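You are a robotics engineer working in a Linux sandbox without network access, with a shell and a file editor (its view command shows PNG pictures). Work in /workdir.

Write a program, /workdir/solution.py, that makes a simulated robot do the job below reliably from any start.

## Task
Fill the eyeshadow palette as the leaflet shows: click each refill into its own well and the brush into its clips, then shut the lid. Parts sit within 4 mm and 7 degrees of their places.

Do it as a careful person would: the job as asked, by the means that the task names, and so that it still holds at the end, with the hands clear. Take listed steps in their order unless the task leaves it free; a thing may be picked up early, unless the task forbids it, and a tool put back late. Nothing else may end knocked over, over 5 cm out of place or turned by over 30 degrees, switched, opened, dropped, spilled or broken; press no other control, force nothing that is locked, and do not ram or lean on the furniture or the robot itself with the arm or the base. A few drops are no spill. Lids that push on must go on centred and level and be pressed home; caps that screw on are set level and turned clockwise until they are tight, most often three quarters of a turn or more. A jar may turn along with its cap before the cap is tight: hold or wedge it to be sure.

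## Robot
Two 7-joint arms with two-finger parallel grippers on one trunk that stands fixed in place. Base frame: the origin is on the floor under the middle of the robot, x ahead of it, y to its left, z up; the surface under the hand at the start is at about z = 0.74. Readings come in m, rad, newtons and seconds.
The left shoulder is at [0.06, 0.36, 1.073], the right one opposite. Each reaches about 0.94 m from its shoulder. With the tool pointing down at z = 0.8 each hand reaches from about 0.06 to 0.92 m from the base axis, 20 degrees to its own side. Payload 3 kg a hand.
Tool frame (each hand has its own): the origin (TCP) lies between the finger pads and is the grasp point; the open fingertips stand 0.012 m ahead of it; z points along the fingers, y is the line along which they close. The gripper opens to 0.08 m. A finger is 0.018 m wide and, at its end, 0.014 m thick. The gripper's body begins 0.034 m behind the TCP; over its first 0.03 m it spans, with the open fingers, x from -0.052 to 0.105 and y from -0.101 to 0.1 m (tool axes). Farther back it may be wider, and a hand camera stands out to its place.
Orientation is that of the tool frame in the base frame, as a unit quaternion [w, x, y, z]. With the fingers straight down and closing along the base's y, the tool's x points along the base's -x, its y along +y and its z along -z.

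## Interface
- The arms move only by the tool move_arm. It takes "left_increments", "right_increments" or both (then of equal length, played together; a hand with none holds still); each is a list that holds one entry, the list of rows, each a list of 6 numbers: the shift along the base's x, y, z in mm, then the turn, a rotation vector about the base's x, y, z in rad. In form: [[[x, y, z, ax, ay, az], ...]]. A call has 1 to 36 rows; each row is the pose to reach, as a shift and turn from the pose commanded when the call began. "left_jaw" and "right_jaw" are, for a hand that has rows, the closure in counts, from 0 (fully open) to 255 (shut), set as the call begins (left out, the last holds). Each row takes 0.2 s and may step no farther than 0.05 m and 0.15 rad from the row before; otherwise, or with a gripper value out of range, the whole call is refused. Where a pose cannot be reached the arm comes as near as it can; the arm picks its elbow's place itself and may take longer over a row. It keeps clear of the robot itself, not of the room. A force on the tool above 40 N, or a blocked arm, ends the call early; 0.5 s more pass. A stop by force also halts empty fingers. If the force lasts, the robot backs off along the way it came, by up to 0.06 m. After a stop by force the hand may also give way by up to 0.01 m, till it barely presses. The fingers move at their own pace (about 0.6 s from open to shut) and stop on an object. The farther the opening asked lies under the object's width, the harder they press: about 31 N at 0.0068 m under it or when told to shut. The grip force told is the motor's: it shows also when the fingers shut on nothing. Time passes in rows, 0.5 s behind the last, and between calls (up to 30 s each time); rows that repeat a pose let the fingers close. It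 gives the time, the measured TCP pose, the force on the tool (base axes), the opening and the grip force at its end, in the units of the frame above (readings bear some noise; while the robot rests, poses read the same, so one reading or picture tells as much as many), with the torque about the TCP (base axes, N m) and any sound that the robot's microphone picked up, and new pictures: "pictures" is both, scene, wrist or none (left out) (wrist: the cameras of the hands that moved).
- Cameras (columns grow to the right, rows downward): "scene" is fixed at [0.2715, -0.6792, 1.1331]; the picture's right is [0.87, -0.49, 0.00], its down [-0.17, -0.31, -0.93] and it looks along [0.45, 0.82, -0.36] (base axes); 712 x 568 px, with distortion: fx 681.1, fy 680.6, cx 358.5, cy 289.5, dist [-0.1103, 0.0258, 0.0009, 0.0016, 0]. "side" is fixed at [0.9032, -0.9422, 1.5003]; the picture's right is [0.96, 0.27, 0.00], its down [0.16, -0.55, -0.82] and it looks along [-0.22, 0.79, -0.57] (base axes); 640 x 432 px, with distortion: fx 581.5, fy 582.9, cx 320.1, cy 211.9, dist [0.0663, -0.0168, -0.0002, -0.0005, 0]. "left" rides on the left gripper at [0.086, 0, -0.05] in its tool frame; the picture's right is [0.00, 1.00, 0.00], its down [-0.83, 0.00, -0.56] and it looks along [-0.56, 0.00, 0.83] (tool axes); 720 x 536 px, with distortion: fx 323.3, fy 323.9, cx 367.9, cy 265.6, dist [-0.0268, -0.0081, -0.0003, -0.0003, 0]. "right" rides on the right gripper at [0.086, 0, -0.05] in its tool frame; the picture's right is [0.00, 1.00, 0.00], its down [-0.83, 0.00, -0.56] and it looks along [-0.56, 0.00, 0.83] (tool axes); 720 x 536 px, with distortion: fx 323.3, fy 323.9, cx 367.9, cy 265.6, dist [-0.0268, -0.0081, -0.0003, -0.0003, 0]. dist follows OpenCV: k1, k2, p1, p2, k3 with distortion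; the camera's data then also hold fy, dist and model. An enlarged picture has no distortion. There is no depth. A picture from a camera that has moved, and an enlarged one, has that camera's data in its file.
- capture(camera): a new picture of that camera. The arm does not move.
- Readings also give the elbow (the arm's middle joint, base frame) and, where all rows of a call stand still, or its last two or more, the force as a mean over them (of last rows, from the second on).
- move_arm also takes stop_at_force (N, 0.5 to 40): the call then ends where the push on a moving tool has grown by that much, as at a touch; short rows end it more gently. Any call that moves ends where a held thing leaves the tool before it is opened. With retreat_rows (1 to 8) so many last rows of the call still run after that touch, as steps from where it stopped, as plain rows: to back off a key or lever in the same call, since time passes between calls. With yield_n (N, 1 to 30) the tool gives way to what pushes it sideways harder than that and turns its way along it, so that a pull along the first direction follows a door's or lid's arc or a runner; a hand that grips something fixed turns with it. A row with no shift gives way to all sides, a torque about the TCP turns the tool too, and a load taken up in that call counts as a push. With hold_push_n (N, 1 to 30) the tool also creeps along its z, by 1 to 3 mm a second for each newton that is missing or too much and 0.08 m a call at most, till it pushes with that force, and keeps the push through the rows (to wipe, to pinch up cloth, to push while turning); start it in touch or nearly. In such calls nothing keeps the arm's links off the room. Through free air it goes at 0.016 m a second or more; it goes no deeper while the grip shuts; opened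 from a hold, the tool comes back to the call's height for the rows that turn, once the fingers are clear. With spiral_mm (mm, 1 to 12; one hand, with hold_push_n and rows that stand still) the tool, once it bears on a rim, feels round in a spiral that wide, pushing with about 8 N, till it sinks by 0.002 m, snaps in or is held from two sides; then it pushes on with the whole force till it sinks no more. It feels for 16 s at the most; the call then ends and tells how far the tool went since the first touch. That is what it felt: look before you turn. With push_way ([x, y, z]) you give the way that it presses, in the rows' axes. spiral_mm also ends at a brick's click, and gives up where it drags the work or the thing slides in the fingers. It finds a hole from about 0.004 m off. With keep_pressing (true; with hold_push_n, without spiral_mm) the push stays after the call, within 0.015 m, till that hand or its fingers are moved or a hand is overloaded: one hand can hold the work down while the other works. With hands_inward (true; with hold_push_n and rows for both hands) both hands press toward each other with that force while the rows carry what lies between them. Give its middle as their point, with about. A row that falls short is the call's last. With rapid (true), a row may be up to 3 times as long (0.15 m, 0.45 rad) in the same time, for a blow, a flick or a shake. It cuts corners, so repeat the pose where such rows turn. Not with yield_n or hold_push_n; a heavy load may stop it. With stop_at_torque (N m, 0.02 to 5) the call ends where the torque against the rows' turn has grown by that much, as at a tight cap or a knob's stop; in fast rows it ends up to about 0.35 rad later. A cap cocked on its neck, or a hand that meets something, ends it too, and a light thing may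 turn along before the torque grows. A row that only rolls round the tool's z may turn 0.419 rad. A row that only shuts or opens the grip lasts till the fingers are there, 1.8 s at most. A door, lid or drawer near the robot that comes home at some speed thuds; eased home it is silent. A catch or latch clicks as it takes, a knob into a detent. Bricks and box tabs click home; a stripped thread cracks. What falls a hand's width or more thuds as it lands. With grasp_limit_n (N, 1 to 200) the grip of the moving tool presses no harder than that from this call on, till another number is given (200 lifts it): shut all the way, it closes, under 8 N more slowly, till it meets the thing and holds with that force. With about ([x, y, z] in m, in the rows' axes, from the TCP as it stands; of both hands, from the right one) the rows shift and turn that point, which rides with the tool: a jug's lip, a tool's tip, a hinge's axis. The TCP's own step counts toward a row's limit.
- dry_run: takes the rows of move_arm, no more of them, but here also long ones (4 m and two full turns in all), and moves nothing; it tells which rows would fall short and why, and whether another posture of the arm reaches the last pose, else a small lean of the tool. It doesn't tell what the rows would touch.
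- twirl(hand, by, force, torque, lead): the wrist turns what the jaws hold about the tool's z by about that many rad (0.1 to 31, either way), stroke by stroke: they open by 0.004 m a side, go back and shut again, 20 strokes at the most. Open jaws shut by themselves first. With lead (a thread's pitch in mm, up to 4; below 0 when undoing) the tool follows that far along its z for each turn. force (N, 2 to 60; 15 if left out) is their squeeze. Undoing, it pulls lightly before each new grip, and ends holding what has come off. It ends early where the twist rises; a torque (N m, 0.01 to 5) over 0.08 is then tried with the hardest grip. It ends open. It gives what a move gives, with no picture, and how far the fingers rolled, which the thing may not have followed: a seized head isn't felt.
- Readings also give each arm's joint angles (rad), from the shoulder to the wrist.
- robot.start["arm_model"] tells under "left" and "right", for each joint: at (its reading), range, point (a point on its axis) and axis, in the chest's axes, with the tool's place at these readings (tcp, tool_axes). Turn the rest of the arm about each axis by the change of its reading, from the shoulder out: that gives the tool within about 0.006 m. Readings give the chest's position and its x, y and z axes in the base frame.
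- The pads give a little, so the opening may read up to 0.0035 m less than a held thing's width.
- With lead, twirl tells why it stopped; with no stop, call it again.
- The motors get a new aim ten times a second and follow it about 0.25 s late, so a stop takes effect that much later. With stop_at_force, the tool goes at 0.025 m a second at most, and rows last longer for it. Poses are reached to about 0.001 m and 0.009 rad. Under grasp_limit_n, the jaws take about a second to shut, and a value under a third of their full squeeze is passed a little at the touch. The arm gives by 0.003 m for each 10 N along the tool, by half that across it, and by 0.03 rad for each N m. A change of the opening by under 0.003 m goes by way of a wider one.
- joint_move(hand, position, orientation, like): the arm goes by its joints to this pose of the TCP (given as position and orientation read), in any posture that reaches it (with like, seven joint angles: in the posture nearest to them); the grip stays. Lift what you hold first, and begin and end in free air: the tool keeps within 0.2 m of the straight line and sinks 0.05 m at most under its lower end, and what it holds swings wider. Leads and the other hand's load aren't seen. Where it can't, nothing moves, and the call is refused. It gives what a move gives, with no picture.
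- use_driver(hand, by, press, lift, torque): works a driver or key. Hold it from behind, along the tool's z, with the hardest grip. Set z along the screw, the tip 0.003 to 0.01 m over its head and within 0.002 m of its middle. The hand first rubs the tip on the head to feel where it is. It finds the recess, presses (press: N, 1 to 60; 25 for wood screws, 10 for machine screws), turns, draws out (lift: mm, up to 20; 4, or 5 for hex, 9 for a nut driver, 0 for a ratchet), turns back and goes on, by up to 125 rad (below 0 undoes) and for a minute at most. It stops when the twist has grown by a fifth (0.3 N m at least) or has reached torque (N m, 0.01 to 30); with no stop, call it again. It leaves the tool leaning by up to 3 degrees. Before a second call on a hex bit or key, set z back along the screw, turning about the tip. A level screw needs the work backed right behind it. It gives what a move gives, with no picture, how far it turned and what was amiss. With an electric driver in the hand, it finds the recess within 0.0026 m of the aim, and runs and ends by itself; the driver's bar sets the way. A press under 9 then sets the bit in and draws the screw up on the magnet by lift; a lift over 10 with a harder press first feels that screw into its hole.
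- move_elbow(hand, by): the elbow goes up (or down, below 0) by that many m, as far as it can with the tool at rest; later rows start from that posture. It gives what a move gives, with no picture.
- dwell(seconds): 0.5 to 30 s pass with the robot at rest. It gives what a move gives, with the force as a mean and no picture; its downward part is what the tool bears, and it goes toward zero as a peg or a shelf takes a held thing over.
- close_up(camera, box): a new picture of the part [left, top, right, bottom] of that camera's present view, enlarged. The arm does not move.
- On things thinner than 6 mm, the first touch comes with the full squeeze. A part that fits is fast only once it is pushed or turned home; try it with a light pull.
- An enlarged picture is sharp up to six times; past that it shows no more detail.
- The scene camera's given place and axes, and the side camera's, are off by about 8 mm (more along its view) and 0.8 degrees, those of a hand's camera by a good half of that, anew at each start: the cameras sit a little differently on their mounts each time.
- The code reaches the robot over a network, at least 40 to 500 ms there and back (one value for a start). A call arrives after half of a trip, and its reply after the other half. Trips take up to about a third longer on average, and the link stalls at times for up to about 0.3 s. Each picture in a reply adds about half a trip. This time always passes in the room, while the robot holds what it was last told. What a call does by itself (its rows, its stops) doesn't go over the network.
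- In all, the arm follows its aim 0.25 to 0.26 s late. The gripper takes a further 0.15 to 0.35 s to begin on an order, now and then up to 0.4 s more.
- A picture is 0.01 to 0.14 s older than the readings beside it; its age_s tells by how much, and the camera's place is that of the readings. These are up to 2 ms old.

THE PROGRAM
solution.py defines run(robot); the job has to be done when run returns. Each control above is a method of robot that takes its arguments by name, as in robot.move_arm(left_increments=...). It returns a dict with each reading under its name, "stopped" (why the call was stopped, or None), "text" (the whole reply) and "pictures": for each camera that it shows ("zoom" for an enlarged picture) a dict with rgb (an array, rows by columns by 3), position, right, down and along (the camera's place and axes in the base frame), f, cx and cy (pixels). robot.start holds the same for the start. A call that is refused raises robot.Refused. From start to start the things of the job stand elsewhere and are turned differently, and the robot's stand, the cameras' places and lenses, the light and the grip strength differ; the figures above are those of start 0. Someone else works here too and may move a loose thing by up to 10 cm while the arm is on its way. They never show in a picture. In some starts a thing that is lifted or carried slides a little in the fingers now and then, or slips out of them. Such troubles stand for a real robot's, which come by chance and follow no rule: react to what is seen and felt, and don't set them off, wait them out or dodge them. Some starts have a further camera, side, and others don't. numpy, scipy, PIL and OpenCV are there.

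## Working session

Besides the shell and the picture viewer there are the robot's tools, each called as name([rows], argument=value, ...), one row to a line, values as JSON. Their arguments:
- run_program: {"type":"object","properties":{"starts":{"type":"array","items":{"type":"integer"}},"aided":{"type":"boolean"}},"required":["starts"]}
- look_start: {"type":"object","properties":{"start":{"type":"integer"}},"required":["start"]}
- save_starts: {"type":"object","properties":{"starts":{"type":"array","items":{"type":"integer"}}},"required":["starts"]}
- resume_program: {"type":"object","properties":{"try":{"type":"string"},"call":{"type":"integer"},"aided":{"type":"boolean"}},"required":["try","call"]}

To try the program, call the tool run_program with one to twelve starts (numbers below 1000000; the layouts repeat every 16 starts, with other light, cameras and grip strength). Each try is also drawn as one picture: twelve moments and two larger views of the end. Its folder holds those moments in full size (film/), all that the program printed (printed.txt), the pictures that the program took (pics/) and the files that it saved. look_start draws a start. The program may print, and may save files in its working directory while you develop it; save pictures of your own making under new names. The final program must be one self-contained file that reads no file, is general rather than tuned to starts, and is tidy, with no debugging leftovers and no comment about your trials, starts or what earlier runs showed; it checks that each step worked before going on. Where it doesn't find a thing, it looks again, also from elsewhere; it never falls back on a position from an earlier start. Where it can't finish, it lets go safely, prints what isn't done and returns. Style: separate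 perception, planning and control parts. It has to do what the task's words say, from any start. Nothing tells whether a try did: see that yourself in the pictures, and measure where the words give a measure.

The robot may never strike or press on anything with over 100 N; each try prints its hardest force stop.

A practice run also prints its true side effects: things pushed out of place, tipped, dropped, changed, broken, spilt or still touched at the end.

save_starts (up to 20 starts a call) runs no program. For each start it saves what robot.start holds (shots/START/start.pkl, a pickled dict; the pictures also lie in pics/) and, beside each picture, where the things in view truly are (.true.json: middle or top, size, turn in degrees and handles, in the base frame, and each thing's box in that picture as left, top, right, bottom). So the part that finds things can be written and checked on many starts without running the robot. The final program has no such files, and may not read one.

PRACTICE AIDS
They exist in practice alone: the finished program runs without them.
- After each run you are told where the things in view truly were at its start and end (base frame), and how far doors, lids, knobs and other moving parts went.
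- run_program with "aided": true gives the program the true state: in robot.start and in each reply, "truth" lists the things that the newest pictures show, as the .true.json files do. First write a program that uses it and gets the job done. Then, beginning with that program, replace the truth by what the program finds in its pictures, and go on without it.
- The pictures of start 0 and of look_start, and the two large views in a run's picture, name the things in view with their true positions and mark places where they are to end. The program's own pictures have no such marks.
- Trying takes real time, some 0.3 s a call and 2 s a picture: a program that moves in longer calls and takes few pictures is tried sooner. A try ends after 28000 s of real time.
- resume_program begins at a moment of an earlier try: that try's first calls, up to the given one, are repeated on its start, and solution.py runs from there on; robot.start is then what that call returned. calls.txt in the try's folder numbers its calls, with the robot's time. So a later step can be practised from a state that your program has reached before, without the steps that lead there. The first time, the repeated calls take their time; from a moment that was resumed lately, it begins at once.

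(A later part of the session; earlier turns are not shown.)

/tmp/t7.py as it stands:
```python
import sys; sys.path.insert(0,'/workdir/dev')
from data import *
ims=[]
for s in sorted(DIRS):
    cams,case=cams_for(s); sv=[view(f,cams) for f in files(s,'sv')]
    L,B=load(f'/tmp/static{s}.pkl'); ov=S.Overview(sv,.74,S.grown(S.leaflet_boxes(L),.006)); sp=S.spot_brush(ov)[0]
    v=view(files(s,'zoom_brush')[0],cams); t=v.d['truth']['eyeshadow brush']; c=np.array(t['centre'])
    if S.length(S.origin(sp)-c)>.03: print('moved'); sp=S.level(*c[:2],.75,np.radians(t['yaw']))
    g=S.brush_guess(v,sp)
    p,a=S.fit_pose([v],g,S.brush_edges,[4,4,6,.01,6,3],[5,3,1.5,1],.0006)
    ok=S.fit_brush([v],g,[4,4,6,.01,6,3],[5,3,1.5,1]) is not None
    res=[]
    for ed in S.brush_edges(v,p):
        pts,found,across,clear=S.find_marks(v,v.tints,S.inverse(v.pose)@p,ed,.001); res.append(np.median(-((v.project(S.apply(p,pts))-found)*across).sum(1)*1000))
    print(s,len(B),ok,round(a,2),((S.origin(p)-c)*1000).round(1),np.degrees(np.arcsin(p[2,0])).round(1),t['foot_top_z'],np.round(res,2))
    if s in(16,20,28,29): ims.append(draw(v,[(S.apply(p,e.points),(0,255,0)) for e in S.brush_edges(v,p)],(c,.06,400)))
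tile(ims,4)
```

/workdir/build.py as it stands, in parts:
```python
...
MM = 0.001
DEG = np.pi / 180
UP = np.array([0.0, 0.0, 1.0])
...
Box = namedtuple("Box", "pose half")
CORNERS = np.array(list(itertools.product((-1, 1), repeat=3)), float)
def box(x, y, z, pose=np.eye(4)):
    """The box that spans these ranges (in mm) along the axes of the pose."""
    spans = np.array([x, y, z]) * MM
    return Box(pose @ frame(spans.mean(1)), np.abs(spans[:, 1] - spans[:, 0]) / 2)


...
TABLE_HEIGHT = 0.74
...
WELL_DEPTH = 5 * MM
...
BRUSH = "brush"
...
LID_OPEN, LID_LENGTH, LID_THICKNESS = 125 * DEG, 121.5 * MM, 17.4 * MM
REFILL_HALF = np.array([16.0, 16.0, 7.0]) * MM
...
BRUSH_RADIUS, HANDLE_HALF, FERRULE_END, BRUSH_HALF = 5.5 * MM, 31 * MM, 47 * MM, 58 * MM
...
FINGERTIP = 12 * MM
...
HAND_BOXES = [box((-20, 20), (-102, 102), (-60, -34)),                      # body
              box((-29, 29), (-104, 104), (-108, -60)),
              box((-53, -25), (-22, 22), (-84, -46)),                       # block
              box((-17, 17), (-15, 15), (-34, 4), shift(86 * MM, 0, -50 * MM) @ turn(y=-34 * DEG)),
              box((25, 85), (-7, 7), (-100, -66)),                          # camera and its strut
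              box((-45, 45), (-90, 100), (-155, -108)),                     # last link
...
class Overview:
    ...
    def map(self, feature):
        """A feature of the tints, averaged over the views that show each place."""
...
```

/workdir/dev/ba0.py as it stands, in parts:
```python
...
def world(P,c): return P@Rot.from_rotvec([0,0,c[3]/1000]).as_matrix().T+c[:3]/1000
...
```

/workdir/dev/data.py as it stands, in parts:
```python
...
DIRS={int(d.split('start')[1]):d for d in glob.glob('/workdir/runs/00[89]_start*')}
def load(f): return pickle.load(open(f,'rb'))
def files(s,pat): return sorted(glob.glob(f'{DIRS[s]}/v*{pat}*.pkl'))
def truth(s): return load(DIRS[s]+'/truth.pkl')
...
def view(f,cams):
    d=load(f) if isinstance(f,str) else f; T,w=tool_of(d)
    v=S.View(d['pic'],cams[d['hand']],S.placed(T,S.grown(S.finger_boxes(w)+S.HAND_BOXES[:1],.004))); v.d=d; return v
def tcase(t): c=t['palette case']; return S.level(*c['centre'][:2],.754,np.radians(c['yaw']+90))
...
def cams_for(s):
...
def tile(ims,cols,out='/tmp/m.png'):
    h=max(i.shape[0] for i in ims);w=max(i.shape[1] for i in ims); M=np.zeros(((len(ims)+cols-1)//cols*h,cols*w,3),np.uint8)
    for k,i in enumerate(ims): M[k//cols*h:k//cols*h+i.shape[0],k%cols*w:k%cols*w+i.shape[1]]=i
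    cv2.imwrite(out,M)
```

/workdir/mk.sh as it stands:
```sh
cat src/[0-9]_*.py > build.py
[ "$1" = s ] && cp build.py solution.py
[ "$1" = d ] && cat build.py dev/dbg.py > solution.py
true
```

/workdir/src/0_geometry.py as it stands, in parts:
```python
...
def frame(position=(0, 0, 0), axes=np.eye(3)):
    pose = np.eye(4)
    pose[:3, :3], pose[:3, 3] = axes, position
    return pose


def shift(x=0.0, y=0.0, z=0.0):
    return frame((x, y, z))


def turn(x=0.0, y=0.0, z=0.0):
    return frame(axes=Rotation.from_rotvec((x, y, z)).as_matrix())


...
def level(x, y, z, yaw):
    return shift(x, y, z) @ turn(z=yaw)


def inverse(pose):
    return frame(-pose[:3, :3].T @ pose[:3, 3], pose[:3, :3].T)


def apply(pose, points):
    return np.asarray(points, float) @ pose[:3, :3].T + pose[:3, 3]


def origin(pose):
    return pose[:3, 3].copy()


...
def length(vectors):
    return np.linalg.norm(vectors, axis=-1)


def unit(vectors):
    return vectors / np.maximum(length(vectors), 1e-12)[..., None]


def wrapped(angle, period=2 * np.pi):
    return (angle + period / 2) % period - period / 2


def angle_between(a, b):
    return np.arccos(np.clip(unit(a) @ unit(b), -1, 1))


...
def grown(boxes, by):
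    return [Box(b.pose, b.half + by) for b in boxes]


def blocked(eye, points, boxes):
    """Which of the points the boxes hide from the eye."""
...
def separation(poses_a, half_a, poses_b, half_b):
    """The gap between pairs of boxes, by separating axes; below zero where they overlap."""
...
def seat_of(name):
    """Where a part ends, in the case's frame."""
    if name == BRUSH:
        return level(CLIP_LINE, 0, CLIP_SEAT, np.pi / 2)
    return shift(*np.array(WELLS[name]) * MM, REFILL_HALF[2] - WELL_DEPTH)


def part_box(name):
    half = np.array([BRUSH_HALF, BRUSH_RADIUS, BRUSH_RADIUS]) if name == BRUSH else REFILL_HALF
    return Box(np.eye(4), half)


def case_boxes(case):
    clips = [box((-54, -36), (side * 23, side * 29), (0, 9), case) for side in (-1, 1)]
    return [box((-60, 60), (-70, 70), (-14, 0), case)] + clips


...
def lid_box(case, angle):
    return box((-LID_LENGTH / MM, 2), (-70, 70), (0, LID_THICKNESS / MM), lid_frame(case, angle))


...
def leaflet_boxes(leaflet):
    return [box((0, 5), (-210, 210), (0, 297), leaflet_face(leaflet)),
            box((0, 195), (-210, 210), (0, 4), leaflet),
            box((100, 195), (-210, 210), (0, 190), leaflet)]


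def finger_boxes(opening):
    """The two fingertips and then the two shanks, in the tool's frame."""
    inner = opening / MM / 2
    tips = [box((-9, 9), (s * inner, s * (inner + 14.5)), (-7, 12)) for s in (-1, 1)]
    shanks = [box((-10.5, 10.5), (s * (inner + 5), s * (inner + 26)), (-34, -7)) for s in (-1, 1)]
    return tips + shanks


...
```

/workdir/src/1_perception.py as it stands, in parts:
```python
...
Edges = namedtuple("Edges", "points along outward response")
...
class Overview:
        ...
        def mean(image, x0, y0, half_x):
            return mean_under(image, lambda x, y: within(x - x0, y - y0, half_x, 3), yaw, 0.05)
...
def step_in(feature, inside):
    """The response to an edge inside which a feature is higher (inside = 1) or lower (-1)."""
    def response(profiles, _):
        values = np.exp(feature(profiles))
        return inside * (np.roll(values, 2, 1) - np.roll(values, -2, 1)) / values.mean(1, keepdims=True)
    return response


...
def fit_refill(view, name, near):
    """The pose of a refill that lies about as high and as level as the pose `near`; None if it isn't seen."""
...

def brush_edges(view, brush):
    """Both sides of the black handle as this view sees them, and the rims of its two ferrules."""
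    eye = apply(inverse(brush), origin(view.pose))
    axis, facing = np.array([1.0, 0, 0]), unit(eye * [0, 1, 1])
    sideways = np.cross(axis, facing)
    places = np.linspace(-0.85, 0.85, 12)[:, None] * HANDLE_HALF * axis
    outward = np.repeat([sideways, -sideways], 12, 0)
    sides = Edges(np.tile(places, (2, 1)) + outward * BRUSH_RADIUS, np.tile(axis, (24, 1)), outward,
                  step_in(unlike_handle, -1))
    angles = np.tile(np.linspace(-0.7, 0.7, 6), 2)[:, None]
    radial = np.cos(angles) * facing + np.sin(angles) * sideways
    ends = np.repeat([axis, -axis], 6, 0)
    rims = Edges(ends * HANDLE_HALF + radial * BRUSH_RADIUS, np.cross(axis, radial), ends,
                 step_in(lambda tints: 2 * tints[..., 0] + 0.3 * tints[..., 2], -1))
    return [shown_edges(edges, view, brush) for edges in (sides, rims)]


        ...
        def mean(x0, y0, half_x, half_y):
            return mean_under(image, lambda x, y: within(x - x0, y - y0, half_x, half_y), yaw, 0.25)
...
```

View /tmp/m.png

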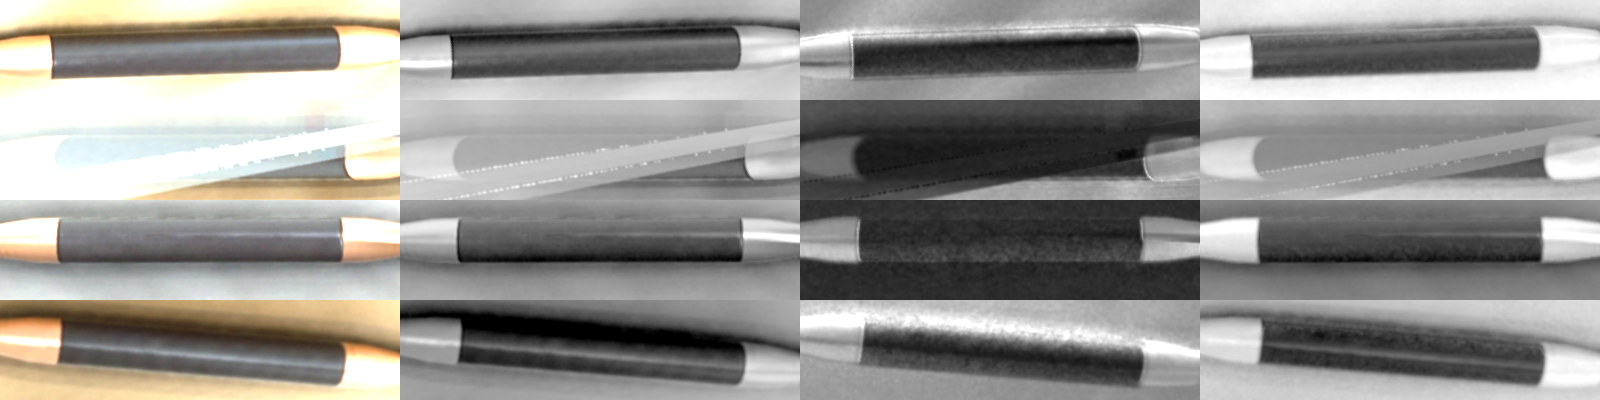

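```bash
cd /workdir && python3 - <<'E'
p='src/1_perception.py'; s=open(p).read()
a=s.index('def brush_edges'); b=s.index('    angles = np.tile(np.linspace(-0.7')
s=s[:a]+'''def brush_edges(view, brush):
    """The rims of the two ferrules, and the handle's sides unless they face its own shadow."""
    eye = apply(inverse(brush), origin(view.pose))
    axis, facing = np.array([1.0, 0, 0]), unit(eye * [0, 1, 1])
    sideways = np.cross(axis, facing)
    places = np.linspace(-0.85, 0.85, 12)[:, None] * HANDLE_HALF * axis
    sides = [Edges(places + outward * (BRUSH_RADIUS - 0.2 * MM), np.tile(axis, (12, 1)), np.tile(outward, (12, 1)),
                   step_in(unlike_handle, -1))
             for outward in (sideways, -sideways) if brush[2, :3] @ outward > -0.25]
'''+s[b:]
s=s.replace("for edges in (sides, rims)]","for edges in (*sides, rims)]")
open(p,'w').write(s)
E
sh mk.sh; python3 /tmp/t7.py 2>&1 | grep -v -i warn | cut -c1-70
grep -n "dry_run\|fall short" -A3 runs/003_start1/printed.txt | head -30; grep -n "dry_run" dev/x*.py
```

```text
16 4 True 1.0 [ 0.5 -1.  -0.8] -4.4 [0.748, 0.761] [-0.01  0.02]
17 4 True 1.0 [-3.4 -1.3  4.3] 1.7 [0.74, 0.751] [ 0.   -0.01]
18 4 True 1.0 [-3.  -1.   3.1] -0.5 [0.74, 0.751] [-0.01 -0.01]
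19 4 True 0.92 [-1.5  0.8  3.9] -0.9 [0.739, 0.752] [-0.54  0.11  0.03
20 4 True 1.0 [-3.4 -1.6  5.1] -5.2 [0.74, 0.751] [0. 0.]
21 4 True 1.0 [ 4.4  0.4 -7.4] 4.9 [0.748, 0.761] [-0.05 -0.1   0.02]
22 4 True 1.0 [-2.2  0.4  2.1] 1.0 [0.74, 0.751] [-0.35 -0.09 -0.  ]
23 4 True 0.97 [ 4.   1.  -6.2] 4.5 [0.748, 0.761] [-0.26 -0.18  0.04]
24 4 True 1.0 [ 2.9  0.2 -4.7] -4.2 [0.748, 0.761] [0.   0.01]
25 4 True 0.71 [-3.1 -0.6 -0.2] -4.2 [0.747, 0.762] [0.01 0.41]
26 4 True 1.0 [-0.3  1.   1.5] 0.8 [0.74, 0.751] [-0.33 -0.3   0.01]
27 4 True 1.0 [-3.3 -1.4  1. ] -1.0 [0.739, 0.752] [ 0.01 -0.05]
28 4 True 1.0 [-1.  -0.8 -0.5] 5.9 [0.738, 0.758] [-0.19 -0.16  0.03]
29 4 True 1.0 [-2.5 -0.6  1.7] -3.1 [0.736, 0.76] [0.01 0.02]
30 4 True 1.0 [-0.6  0.5  2.1] -2.3 [0.74, 0.751] [ 0.   -0.03]
31 4 True 1.0 [ 2.7  1.1 -3.6] -6.2 [0.748, 0.761] [-0.02  0.01]
dev/x1.py:4:    r=robot.dry_run(left_increments=[[[0,0,-200,0,0,0],[290,200,-230,0,0,0],[290,200,-230,0,-0.5,0],[0,0,-100,0,0,2],[0,0,-100,0,0,3]]])grep: runs/003_start1/printed.txt: No such file or directory
```

```bash
cd /workdir && cat > src/2_planning.py <<'E'


# ======================================================================================
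# Planning.  A stance is x, y, z of the TCP, the tool's lean from upright (a level rotation
# vector) and its yaw, which counts whole turns as the wrist does.  A grip is the pose of
# a part in the tool's frame.
# ======================================================================================

HANDS = ("left", "right")
SHOULDERS = {"left": np.array([0.06, 0.36, 1.073]), "right": np.array([0.06, -0.36, 1.073])}
WRIST_MIDDLE, WRIST_PLAY = {"left": -np.pi / 4, "right": np.pi / 4}, 2.74
UPPER_ARM, FOREARM, LONGEST_STRETCH = 0.3266, 0.3928, 0.708
DOWNWARD = np.diag([-1.0, 1.0, -1.0, 1.0])
MARGINS = np.array([0.8] * 2 + [2] * 2 + [5] * len(HAND_BOXES) + [10]) * MM   # tips, shanks, hand, forearm
AMPLE = 12 * MM
BACK_OFF = 34 * MM

Option = namedtuple("Option", "cost hand grip stance opening")
Transfer = namedtuple("Transfer", "pick place")          # place is None where the part goes to its seat


class World:
    """What is known of the things on the table."""

    def __init__(self):
        self.table = TABLE_HEIGHT
        self.case = self.leaflet = None
        self.lid_angle = LID_OPEN
        self.boards = []
        self.loose = {}
        self.seated = []

    def seat(self, name):
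        return self.case @ seat_of(name)

    def tall_things(self):
        boxes = [] if self.leaflet is None else leaflet_boxes(self.leaflet)
        return boxes + ([] if self.case is None or self.lid_angle is None else [lid_box(self.case, self.lid_angle)])

    def things(self, without=None):
        parts = {**self.loose, **{name: self.seat(name) for name in self.seated}}
        return (self.tall_things() + self.boards + ([] if self.case is None else case_boxes(self.case))
                + [Box(pose, part_box(name).half) for name, pose in parts.items() if name != without])

    def obstacles(self, without=None):
        return self.things(without) + [box((200, 1500), (-900, 900), (-100, 0), shift(z=self.table))]


# ---- stances, reach and clearance ----------------------------------------------------

def tools_at(stances):
    stances = np.atleast_2d(stances)
    lean = Rotation.from_rotvec(np.c_[stances[:, 3:5], np.zeros(len(stances))])
    tools = np.tile(np.eye(4), (len(stances), 1, 1))
    tools[:, :3, :3] = (lean * Rotation.from_rotvec(np.outer(stances[:, 5], UP))).as_matrix()
    tools[:, :3, 3] = stances[:, :3]
    return tools @ DOWNWARD


def bearing(hand, points):
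    away = np.asarray(points)[..., :2] - SHOULDERS[hand][:2]
    return np.arctan2(away[..., 1], away[..., 0])


def stances_of(hand, tools):
    tools = np.reshape(tools, (-1, 4, 4))
    lean = unit(np.cross(UP, -tools[:, :3, 2])) * np.arccos(np.clip(-tools[:, 2, 2:3], -1, 1))
    ahead = Rotation.from_rotvec(-lean).apply(-tools[:, :3, 0])
    middle = bearing(hand, tools[:, :3, 3]) + WRIST_MIDDLE[hand]
    return np.c_[tools[:, :3, 3], lean[:, :2], middle + wrapped(np.arctan2(ahead[:, 1], ahead[:, 0]) - middle)]


def backed(stances, distance=BACK_OFF):
    """The stances drawn back, half along the fingers and half upward."""
    away = unit(UP - tools_at(stances)[:, :3, 2]) * distance
    return np.reshape(np.atleast_2d(stances) + np.c_[away, 0 * away], np.shape(stances))


def arm_at(hand, tools):
    """How much the arm has to spare (m) at these poses of the tool, and the poses of its forearm."""
    fingers = tools[:, :3, 2]
    flange = tools[:, :3, 3] - 0.207 * fingers - SHOULDERS[hand]
    outward = unit(flange - fingers * (flange * fingers).sum(1, keepdims=True))
    wrist = flange - 0.088 * outward
    roll = np.arctan2(-(outward * tools[:, :3, 1]).sum(1), -(outward * tools[:, :3, 0]).sum(1))
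    stretch = length(wrist)
    spare = np.minimum(LONGEST_STRETCH - stretch, 0.1 * (WRIST_PLAY - np.abs(wrapped(roll - WRIST_MIDDLE[hand]))))
    across = unit(np.cross(UP, wrist))
    at_wrist = np.arccos(np.clip((stretch ** 2 + FOREARM ** 2 - UPPER_ARM ** 2) / (2 * stretch * FOREARM), -1, 1))
    to_elbow = Rotation.from_rotvec(across * at_wrist[:, None]).apply(-unit(wrist))
    forearms = np.tile(np.eye(4), (len(tools), 1, 1))
    forearms[:, :3] = np.stack([to_elbow, across, np.cross(to_elbow, across),
                                SHOULDERS[hand] + wrist + 0.15 * to_elbow], 2)
    return spare, forearms


def gaps(poses, halves, obstacles):
    """For boxes at poses[i, j] with halves[j], the gap to the nearest obstacle, up to twice AMPLE."""
    result = np.full(poses.shape[:2], 2 * AMPLE)
    extents = (np.abs(poses[..., :3, :3]) @ halves[..., None])[..., 0] + 2 * AMPLE
    for pose, half in obstacles:
        near = (np.abs(poses[..., :3, 3] - pose[:3, 3]) < extents + np.abs(pose[:3, :3]) @ half).all(-1)
        if near.any():
            found = separation(poses[near], halves[near.nonzero()[1]], pose[None].repeat(near.sum(), 0), half[None])
            result[near] = np.minimum(result[near], found)
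    return result


def slack(hand, stances, opening, obstacles, held=None):
    """How much room (m) is left beyond the margins at each stance, and how much reach."""
    tools = tools_at(stances)
    spare, forearms = arm_at(hand, tools)
    boxes = finger_boxes(opening) + HAND_BOXES
    poses, halves = [tools @ b.pose for b in boxes] + [forearms], [b.half for b in boxes] + [(0.2, 0.1, 0.055)]
    margins = MARGINS
    if held is not None:
        poses, halves, margins = poses + [tools @ held.pose], halves + [held.half], np.r_[margins, 2 * MM]
    room = np.full(len(tools), -1.0)
    if (spare >= 0).any():
        room[spare >= 0] = (gaps(np.stack(poses, 1)[spare >= 0], np.array(halves), obstacles) - margins).min(1)
    return room, spare


def strain(room, spare):
    """The cost of being close to an obstacle or to the end of the arm's reach."""
    cost = 0.25 * np.clip(1 - room / 0.003, 0, 1) + 0.3 * np.clip(1 - spare / 0.025, 0, 1)
    return np.where((room >= 0) & (spare >= 0), cost, np.inf)


def approach_strain(hand, stances, opening, obstacles):
    """strain at the stances, or infinity where the hand can't come to them from BACK_OFF."""
    cost = strain(*slack(hand, stances, opening, obstacles))
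    for distance in (BACK_OFF, BACK_OFF / 2):
        free = np.isfinite(cost)
        if free.any():
            cost[free] += 0.3 * strain(*slack(hand, backed(stances[free], distance), opening, obstacles))
    return cost


# ---- paths ---------------------------------------------------------------------------

def effort(a, b):
    return length(b[..., :3] - a[..., :3]) + 0.1 * length(b[..., 3:] - a[..., 3:])


def densified(stances, step=0.008):
    pieces = [np.linspace(a, b, int(effort(a, b) / step) + 2) for a, b in zip(stances, stances[1:])]
    return np.concatenate(pieces)


def detours(hand, start, goal):
    """Lists of stances that may lead from one stance to another."""
    def raised(stance, height, pull=0.0):
        inward = unit((SHOULDERS[hand] - stance[:3]) * [1, 1, 0]) * pull
        return np.r_[stance[:2] + inward[:2], max(stance[2], height), stance[3:]]

    yield [start, goal]
    low = max(start[2], goal[2])
    for height in {low, low + 0.015, max(low, 0.85), max(low, 0.9), max(low, 0.96), max(low, 1.08)}:
        for pull_start, pull_goal in itertools.product((0, 0.06, 0.14), repeat=2):
            yield [start, raised(start, height, pull_start), raised(goal, height, pull_goal), goal]
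    for way, distance, turned in itertools.product(np.arange(8) * np.pi / 4, (0.08, 0.16, 0.25), (0, 1)):
        via = np.r_[goal[:2] + distance * np.array([np.cos(way), np.sin(way)]), low + 0.004,
                    start[3:] + turned * (goal - start)[3:]]
        if via[0] > 0.38:
            yield [start, raised(start, low), via, goal]
            yield [start, raised(start, low), via, np.r_[via[:3], goal[3:]], goal]


def plan_path(hand, start, goal, opening, obstacles, held=None):
    """A free path as a list of stances; a part is carried as low as it can be.  None if there is none."""
    def cost(path):
        path = np.array(path)
        return effort(path[:-1], path[1:]).sum() + 0.01 * len(path) + (held is not None) * 4 * path[:, 2].max()

    ends = np.array([start, goal])
    room_at_ends, spare_at_ends = slack(hand, ends, opening, obstacles, held)
    for path in sorted(detours(hand, start, goal), key=cost):
        stances = densified(path)
        room, spare = slack(hand, stances, opening, obstacles, held)
        from_ends = effort(stances[:, None], ends)
        if ((room >= np.minimum(0.6 * AMPLE, (room_at_ends - MM + 0.12 * from_ends).min(1))).all()
                and (spare >= np.minimum(0, (spare_at_ends - MM + 0.05 * from_ends).min(1))).all()):
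            return [b for a, b in zip(path, path[1:]) if effort(a, b) > 1e-6]
    return None


# ---- looking -------------------------------------------------------------------------

EYE = np.array([0.086, 0, -0.05])


def viewing_stance(hand, point, distance, swing, pitch, roll=0.0, aside=0.0):
    """The stance from which the hand's camera has a point in view, ahead of the fingers."""
    axes = turn(z=bearing(hand, point) + swing) @ turn(y=pitch) @ turn(x=roll) @ DOWNWARD
    sight = unit(np.array([-0.56, aside, 0.83])) * distance
    return stances_of(hand, shift(*point) @ axes @ shift(*-(EYE + sight)))[0]


def eyes_at(stances):
    return (tools_at(stances) @ np.r_[EYE, 1])[:, :3]


def plan_calibration(world, hand):
    """Stances that show the case from sides as different as the arm allows."""
    chosen = []
    for swing, pitch, roll, aside in ((0, -0.4, 0, 0), (1.1, 0.1, 0.3, 0.35), (0.5, 0.45, 0, 0),
                                      (-0.5, 0.4, -0.25, 0.3), (-1.1, 0, -0.3, -0.35), (-0.2, -0.15, 0.35, -0.4)):
        stances = np.array([viewing_stance(hand, origin(world.case), distance, swing * share, pitch * share - outward,
                                           roll * share, aside)
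                            for share in (1, 0.6) for outward in (0, 0.2, 0.4) for distance in (0.2, 0.24, 0.29, 0.34)])
        room, spare = slack(hand, stances, 0.08, grown(world.obstacles(), 0.02))
        chosen += list(stances[(room >= 0) & (spare >= 0) & (stances[:, 2] > world.table + 0.09)][:1])
    return chosen


def plan_look(world, point, stances_now, busy, other_eye=None):
    """The hand and stance for a close, slanting look at a point; from another side than other_eye, if given."""
    best = (np.inf, None, None)
    settings = np.array(list(itertools.product((0.17, 0.22, 0.3), np.arange(-3, 3.1, 0.5), (0.15, -0.1, -0.35))))
    for hand in stances_now:
        stances = np.array([viewing_stance(hand, point, *setting) for setting in settings])
        room, spare = slack(hand, stances, 0.08, grown(world.obstacles(), 0.015))
        eyes = eyes_at(stances)
        cost = (strain(room, spare) + 3 * settings[:, 0] + np.abs(settings[:, 2] + 0.1) + 0.4 * (hand != busy)
                + 0.6 * effort(stances, stances_now[hand]))
        around = point + CORNERS * [0.02, 0.02, 0]
        cost += [2 * blocked(eye, around, world.tall_things()).mean() for eye in eyes]
        if other_eye is not None:
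            cost += 4 * np.clip(0.7 - angle_between(eyes - point, other_eye - point), 0, 1)
        if cost.min() < best[0]:
            best = cost.min(), hand, stances[cost.argmin()]
    return best[1:]


# ---- picking and placing -------------------------------------------------------------

def grips_for(name):
    """The grips to try on a part, each with a cost: upright, deep and central ones are best."""
    brush = name == BRUSH
    depths = (4, 3, 2) if brush else (9, 7, 5.5, 4.2)
    grips = []
    for pitch, depth, offset in itertools.product(np.arange(-32, 41, 8) * DEG, depths, (0, -11, 11, -23, 23) if brush else (0,)):
        tip = (0 if brush else REFILL_HALF[2]) - (depth - 7.5 * abs(np.sin(pitch))) * MM
        tool = shift(offset * MM, 0, tip) @ turn(y=pitch) @ DOWNWARD @ shift(z=-FINGERTIP)
        grips.append((inverse(tool), 1.2 * abs(pitch) + 0.02 * abs(offset) + 1.6 / depth))
    return grips


def likenesses(name):
    """The turns that leave a part as it is, each with a cost."""
    if name == BRUSH:
        return [(turn(z=flip) @ turn(x=roll * DEG), 0.02 * abs(roll)) for flip in (0, np.pi) for roll in (0, -8, 8, -16, 16)]
    return [(turn(z=k * np.pi / 2), 0) for k in range(4)]


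def options(world, name, hand, poses, grips, openings):
    """For each grip, the cheapest way for the hand to have the part at one of the poses, as an Option.
    The poses, the grips and the openings come in pairs with their costs."""
    ends = [(pose @ like, cost + extra) for pose, cost in poses for like, extra in likenesses(name)]
    tools = np.array([pose for pose, _ in ends]) @ np.array([inverse(grip) for grip, _ in grips])[:, None]
    stances = stances_of(hand, tools)
    base = np.add.outer([cost for _, cost in grips], [cost for _, cost in ends])
    base = base + 0.5 * length(stances[:, 3:5]).reshape(base.shape)
    costs = np.array([base + extra + approach_strain(hand, stances, opening, world.obstacles(name)).reshape(base.shape)
                      for opening, extra in openings])
    found = []
    for index, (grip, _) in enumerate(grips):
        wide, end = np.unravel_index(costs[:, index].argmin(), costs[:, index].shape)
        found.append(Option(costs[wide, index, end], hand, grip, stances[index * len(ends) + end], openings[wide][0]))
    return found


def width_of(name):
    return 2 * part_box(name).half[1]


def pick_options(world, name, hand, poses, grips):
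    openings = [(width_of(name) + 10 * MM, 0), (width_of(name) + 5 * MM, 0.2)]
    return options(world, name, hand, [(pose, 0) for pose in poses], grips, openings)


def seat_options(world, name, hand, grips, drops=(0, 1, 2, 3.5)):
    """Ways to let a part go over its seat: as low as the fingers can come beside its neighbours."""
    lowest = 4.5 * MM if name == BRUSH else WELL_DEPTH + 0.3 * MM
    poses = [(shift(z=lowest + drop * MM) @ world.seat(name), 0.1 * drop) for drop in drops]
    return options(world, name, hand, poses, [(grip, 0) for grip in grips], [(width_of(name) + 5 * MM, 0)])


def free_spots(world, name, near):
    """Poses on the bare table, nearest first, where a part can be laid down and taken up again."""
    half = part_box(name).half
    places = [(x, y) for x in np.arange(0.42, 0.76, 0.03) for y in np.arange(-0.3, 0.42, 0.03)]
    poses = np.array([shift(x, y, world.table + half[2]) for x, y in places])
    room = gaps(poses[:, None], np.array([[half[0] + 0.022] * 2 + [0.05]]), world.things(name))[:, 0]
    return sorted(poses[room > 0], key=lambda pose: length(origin(pose) - near))


def rest_option(world, name, hand, grip, near, then=None):
    """A way to lay a gripped part down on the table; where a hand can take it up with a grip, if
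    `then` names such pairs."""
    yaws = np.arange(0, 180 if name == BRUSH else 90, 15) * DEG
    for spot in free_spots(world, name, near)[::2]:
        poses = [spot @ turn(z=yaw) for yaw in yaws]
        for pose in poses if then else [None]:
            laid = [(shift(z=0.5 * MM) @ each, 0) for each in (poses if pose is None else [pose])]
            place = options(world, name, hand, laid, [(grip, 0)], [(width_of(name) + 8 * MM, 0)])[0]
            if place.cost < 0.45 and (not then or any(
                    pick_options(world, name, taker, [pose], [(next_grip, 0)])[0].cost < 0.45 for taker, next_grip in then)):
                return place
    return None


def plan_transfer(world, name, busy, shunned=()):
    """The next pick and place of a loose part: to its seat if one grip serves both ends well,
    otherwise to a spot from which one does.  None if no hand can take it up."""
    grips = grips_for(name)
    picks, places = [], []
    for hand in HANDS:
        picks += pick_options(world, name, hand, [world.loose[name]], grips)
        places += seat_options(world, name, hand, [grip for grip, _ in grips])
    pick_costs = np.array([pick.cost + 0.1 * (pick.hand != busy)
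                           + 0.6 * sum(hand == pick.hand and effort(stance, pick.stance) < 0.02 for hand, stance in shunned)
                           for pick in picks])
    place_costs = np.array([place.cost for place in places])
    final_costs = place_costs + [cost for _, cost in grips] * len(HANDS)
    if not np.isfinite(pick_costs.min() + final_costs.min()):
        return None
    direct = pick_costs + place_costs
    if direct.min() > pick_costs.min() + final_costs.min() + 0.3:
        then = [(places[i].hand, places[i].grip) for i in final_costs.argsort()[:6] if final_costs[i] < final_costs.min() + 0.25]
        for index in pick_costs.argsort()[:3]:
            pick = picks[index]
            between = (origin(world.loose[name]) + origin(world.case)) / 2
            place = np.isfinite(pick.cost) and rest_option(world, name, pick.hand, pick.grip, between, then)
            if place:
                return Transfer(pick, place)
    return Transfer(picks[direct.argmin()], None) if np.isfinite(direct.min()) else None
E
sh mk.sh; cat >> dev/data.py <<'E'
NAMES={n:('eyeshadow brush' if n=='brush' else n) for n in S.PARTS}
def world_for(s):
    "world from perception of the recorded views (brush from truth)"
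    f=f'/tmp/world{s}.pkl'; w=S.World(); t=truth(s)
    L,B=load(f'/tmp/static{s}.pkl'); w.leaflet=L; w.boards=[S.Box(*b) for b in B]; w.case=tcase(t)
    if os.path.exists(f): w.loose=load(f); return w
    cams,case=cams_for(s)
    for n in S.WELLS:
        v=view(files(s,'zoom_'+n)[0],cams); c=np.array(v.d['truth'][n]['centre']); p=S.fit_refill(v,n,S.shift(*c)); p[:3,3]=c; w.loose[n]=p
    b=t['eyeshadow brush']; lo,hi=b['foot_top_z']; w.loose['brush']=S.level(*b['centre'],np.radians(b['yaw']))@S.shift(z=.0005 if hi<.753 else 0)
    if s in(28,29):
        for sl in(-4.5,4.5,-5.5,5.5):
            p=w.loose['brush']@S.turn(y=np.radians(sl)); ends=S.apply(p,[[-.056,0,0],[.056,0,0]]); top=ends[ends[:,2].argmax()]
            if min(S.length(S.origin(x.pose)-top) for x in w.boards)<min(S.length(S.origin(x.pose)-S.origin(p)) for x in w.boards): w.loose['brush']=p; break
    pickle.dump(w.loose,open(f,'wb')); return w
E
cat > /tmp/t9.py <<'E'
import sys; sys.path.insert(0,'/workdir/dev')
from data import *
import time
def desc(o):
    g=S.inverse(o.grip); return f"{o.hand[0]}(p{np.degrees(np.arctan2(-g[0,2],-g[2,2])):.0f} c{o.cost:.1f})"
for s in (map(int,sys.argv[1:]) if sys.argv[1:] else sorted(DIRS)):
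    w=world_for(s); o=f'{s}'; t0=time.time()
    o+=f' cal{[len(S.plan_calibration(w,h)) for h in S.HANDS]}'
    for n in S.PARTS:
        o+=f' {n[:3]}:'
        for k in range(3):
            tr=S.plan_transfer(w,n,'left')
            if tr is None: o+='NONE'; break
            o+=desc(tr.pick)
            end=tr.place or S.seat_options(w,n,tr.pick.hand,[tr.pick.grip])[0]
            path=S.plan_path(end.hand,S.backed(tr.pick.stance),S.backed(end.stance),.032,w.obstacles(n),S.Box(tr.pick.grip,S.part_box(n).half))
            o+='!nopath' if path is None else (f'h{max(p[2] for p in path):.2f}' if max(p[2] for p in path)>.83 else '')
            if tr.place is None: break
            w.loose[n]=S.tools_at(tr.place.stance)[0]@tr.pick.grip; o+='>'
        w.loose.pop(n); w.seated.append(n)
    print(o,round(time.time()-t0),flush=True)
E
python3 /tmp/t9.py
```

```text
16 cal[6, 6] pur:l(p-8 c0.4) pin:r(p-16 c1.0) cre:l(p-0 c0.4) tea:r(p-0 c0.2) bro:l(p-0 c0.5) ora:l(p-0 c0.4) bru:r(p-0 c0.9) 2
17 cal[6, 6] pur:l(p-0 c0.4) pin:r(p-0 c0.5) cre:l(p-0 c0.4) tea:r(p-0 c0.2) bro:l(p-0 c0.4) ora:l(p-0 c0.4) bru:l(p-0 c0.6) 1
18 cal[6, 6] pur:l(p-0 c0.5) pin:l(p-0 c0.4) cre:NONE tea:r(p-0 c0.2) bro:l(p-0 c0.6) ora:l(p-0 c0.4) bru:l(p-0 c0.6) 2
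19 cal[6, 6] pur:l(p-0 c0.2) pin:r(p-8 c0.9) cre:l(p-0 c0.4) tea:l(p-0 c0.2) bro:NONE ora:l(p-24 c1.3) bru:NONE 1
20 cal[6, 6] pur:l(p-0 c0.2) pin:l(p-0 c0.4)h0.90 cre:l(p-0 c0.6) tea:r(p-0 c0.2)h0.90 bro:l(p-0 c0.4) ora:l(p-0 c0.4) bru:r(p40 c2.4)h0.96 2
21 cal[6, 6] pur:r(p-0 c0.2) pin:r(p-0 c0.4) cre:l(p-0 c0.4) tea:r(p-0 c0.2) bro:l(p-0 c0.4) ora:l(p-0 c0.4) bru:r(p-0 c0.7) 1
22 cal[6, 6] pur:l(p-0 c0.2) pin:r(p-0 c0.4) cre:l(p-0 c0.4) tea:r(p-0 c0.2) bro:l(p-0 c0.4) ora:l(p-0 c0.4) bru:r(p-0 c0.6) 1
23 cal[6, 6] pur:l(p8 c0.5)>r(p-0 c0.2) pin:r(p-0 c0.4) cre:NONE tea:r(p-0 c0.2) bro:l(p-0 c0.4)h0.85 ora:l(p-0 c0.4)h0.90 bru:l(p-0 c0.8) 2
24 cal[6, 5] pur:l(p-0 c0.2) pin:r(p-8 c0.7) cre:l(p-0 c0.4) tea:l(p40 c1.2) bro:l(p40 c1.4)>l(p-0 c0.4) ora:l(p-0 c0.4) bru:l(p-0 c0.9) 1
25 cal[6, 6] pur:l(p-8 c0.4) pin:l(p-0 c0.4) cre:l(p-0 c0.4) tea:r(p-0 c0.2) bro:l(p-0 c0.4) ora:l(p-8 c0.8) bru:r(p-0 c0.7) 1
26 cal[6, 6] pur:l(p-0 c0.3) pin:r(p-8 c0.8) cre:l(p-0 c0.4) tea:r(p-0 c0.2) bro:l(p-0 c0.5) ora:l(p-0 c0.6) bru:r(p-0 c0.6) 1
27 cal[6, 6] pur:l(p-0 c0.2) pin:l(p-0 c0.4) cre:l(p-0 c0.4) tea:r(p-0 c0.5)h0.90 bro:l(p-0 c0.4) ora:l(p-0 c0.4) bru:r(p-0 c0.6) 2
28 cal[6, 5] pur:l(p-8 c0.4) pin:l(p-0 c0.5)h0.85 cre:l(p-0 c0.4) tea:r(p-0 c0.2) bro:l(p-0 c0.4) ora:l(p-24 c1.1) bru:l(p-0 c0.6) 2
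29 cal[6, 6] pur:l(p-0 c0.2) pin:r(p-0 c0.2)>l(p-8 c0.7)h0.85 cre:l(p-24 c1.5) tea:r(p8 c0.5)h0.90 bro:NONE ora:l(p-0 c0.4) bru:r(p-16 c1.7)h0.90 2
30 cal[6, 6] pur:l(p-0 c0.2) pin:r(p16 c1.3) cre:l(p-0 c0.4) tea:r(p-0 c0.2)h0.85 bro:l(p-0 c0.4) ora:l(p-0 c0.4) bru:NONE 2
31 cal[6, 6] pur:l(p16 c0.8)h0.90 pin:r(p-8 c0.6) cre:l(p-0 c0.2)>r(p-0 c0.5) tea:l(p-0 c0.3) bro:l(p-0 c0.4) ora:NONE bru:r(p-0 c0.6) 2
```

```bash
cd /workdir && cat >> dev/data.py <<'E'
def topdown(w,centre,half=.2,px=390,extra=(),label=''):
    im=np.full((px,px,3),255,np.uint8); k=px/2/half
    P=lambda p:np.c_[px/2-(p[:,1]-centre[1])*k,px/2-(p[:,0]-centre[0])*k].astype(np.int32)
    col={'purple':(160,50,110),'pink':(160,110,240),'cream':(150,200,200),'teal':(140,140,0),'brown':(30,50,100),'orange':(0,120,240),'brush':(0,0,0)}
    def bx(b,c,th=1): cv2.drawContours(im,[cv2.convexHull(P(S.apply(b.pose,S.CORNERS*b.half)))],0,c,th)
    for b in w.things(): bx(b,(90,90,90))
    for n,p in w.loose.items(): bx(S.Box(p,S.part_box(n).half),col[n],-1)
    for b in extra: bx(b,(0,0,255))
    cv2.putText(im,label,(3,14),0,.45,(0,0,200),1); return im
E
cat > /tmp/t10.py <<'E'
import sys; sys.path.insert(0,'/workdir/dev')
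from data import *
ims=[]
for s,n in((18,'cream'),(19,'brown'),(19,'brush'),(23,'cream'),(29,'brown'),(30,'brush'),(31,'orange'),(20,'brush')):
    w=world_for(s); c=S.origin(w.loose[n]); ims.append(topdown(w,c,label=f'{s} {n} {c}'))
tile(ims,4)
E
python3 /tmp/t10.py
```

```text
(no output)
```

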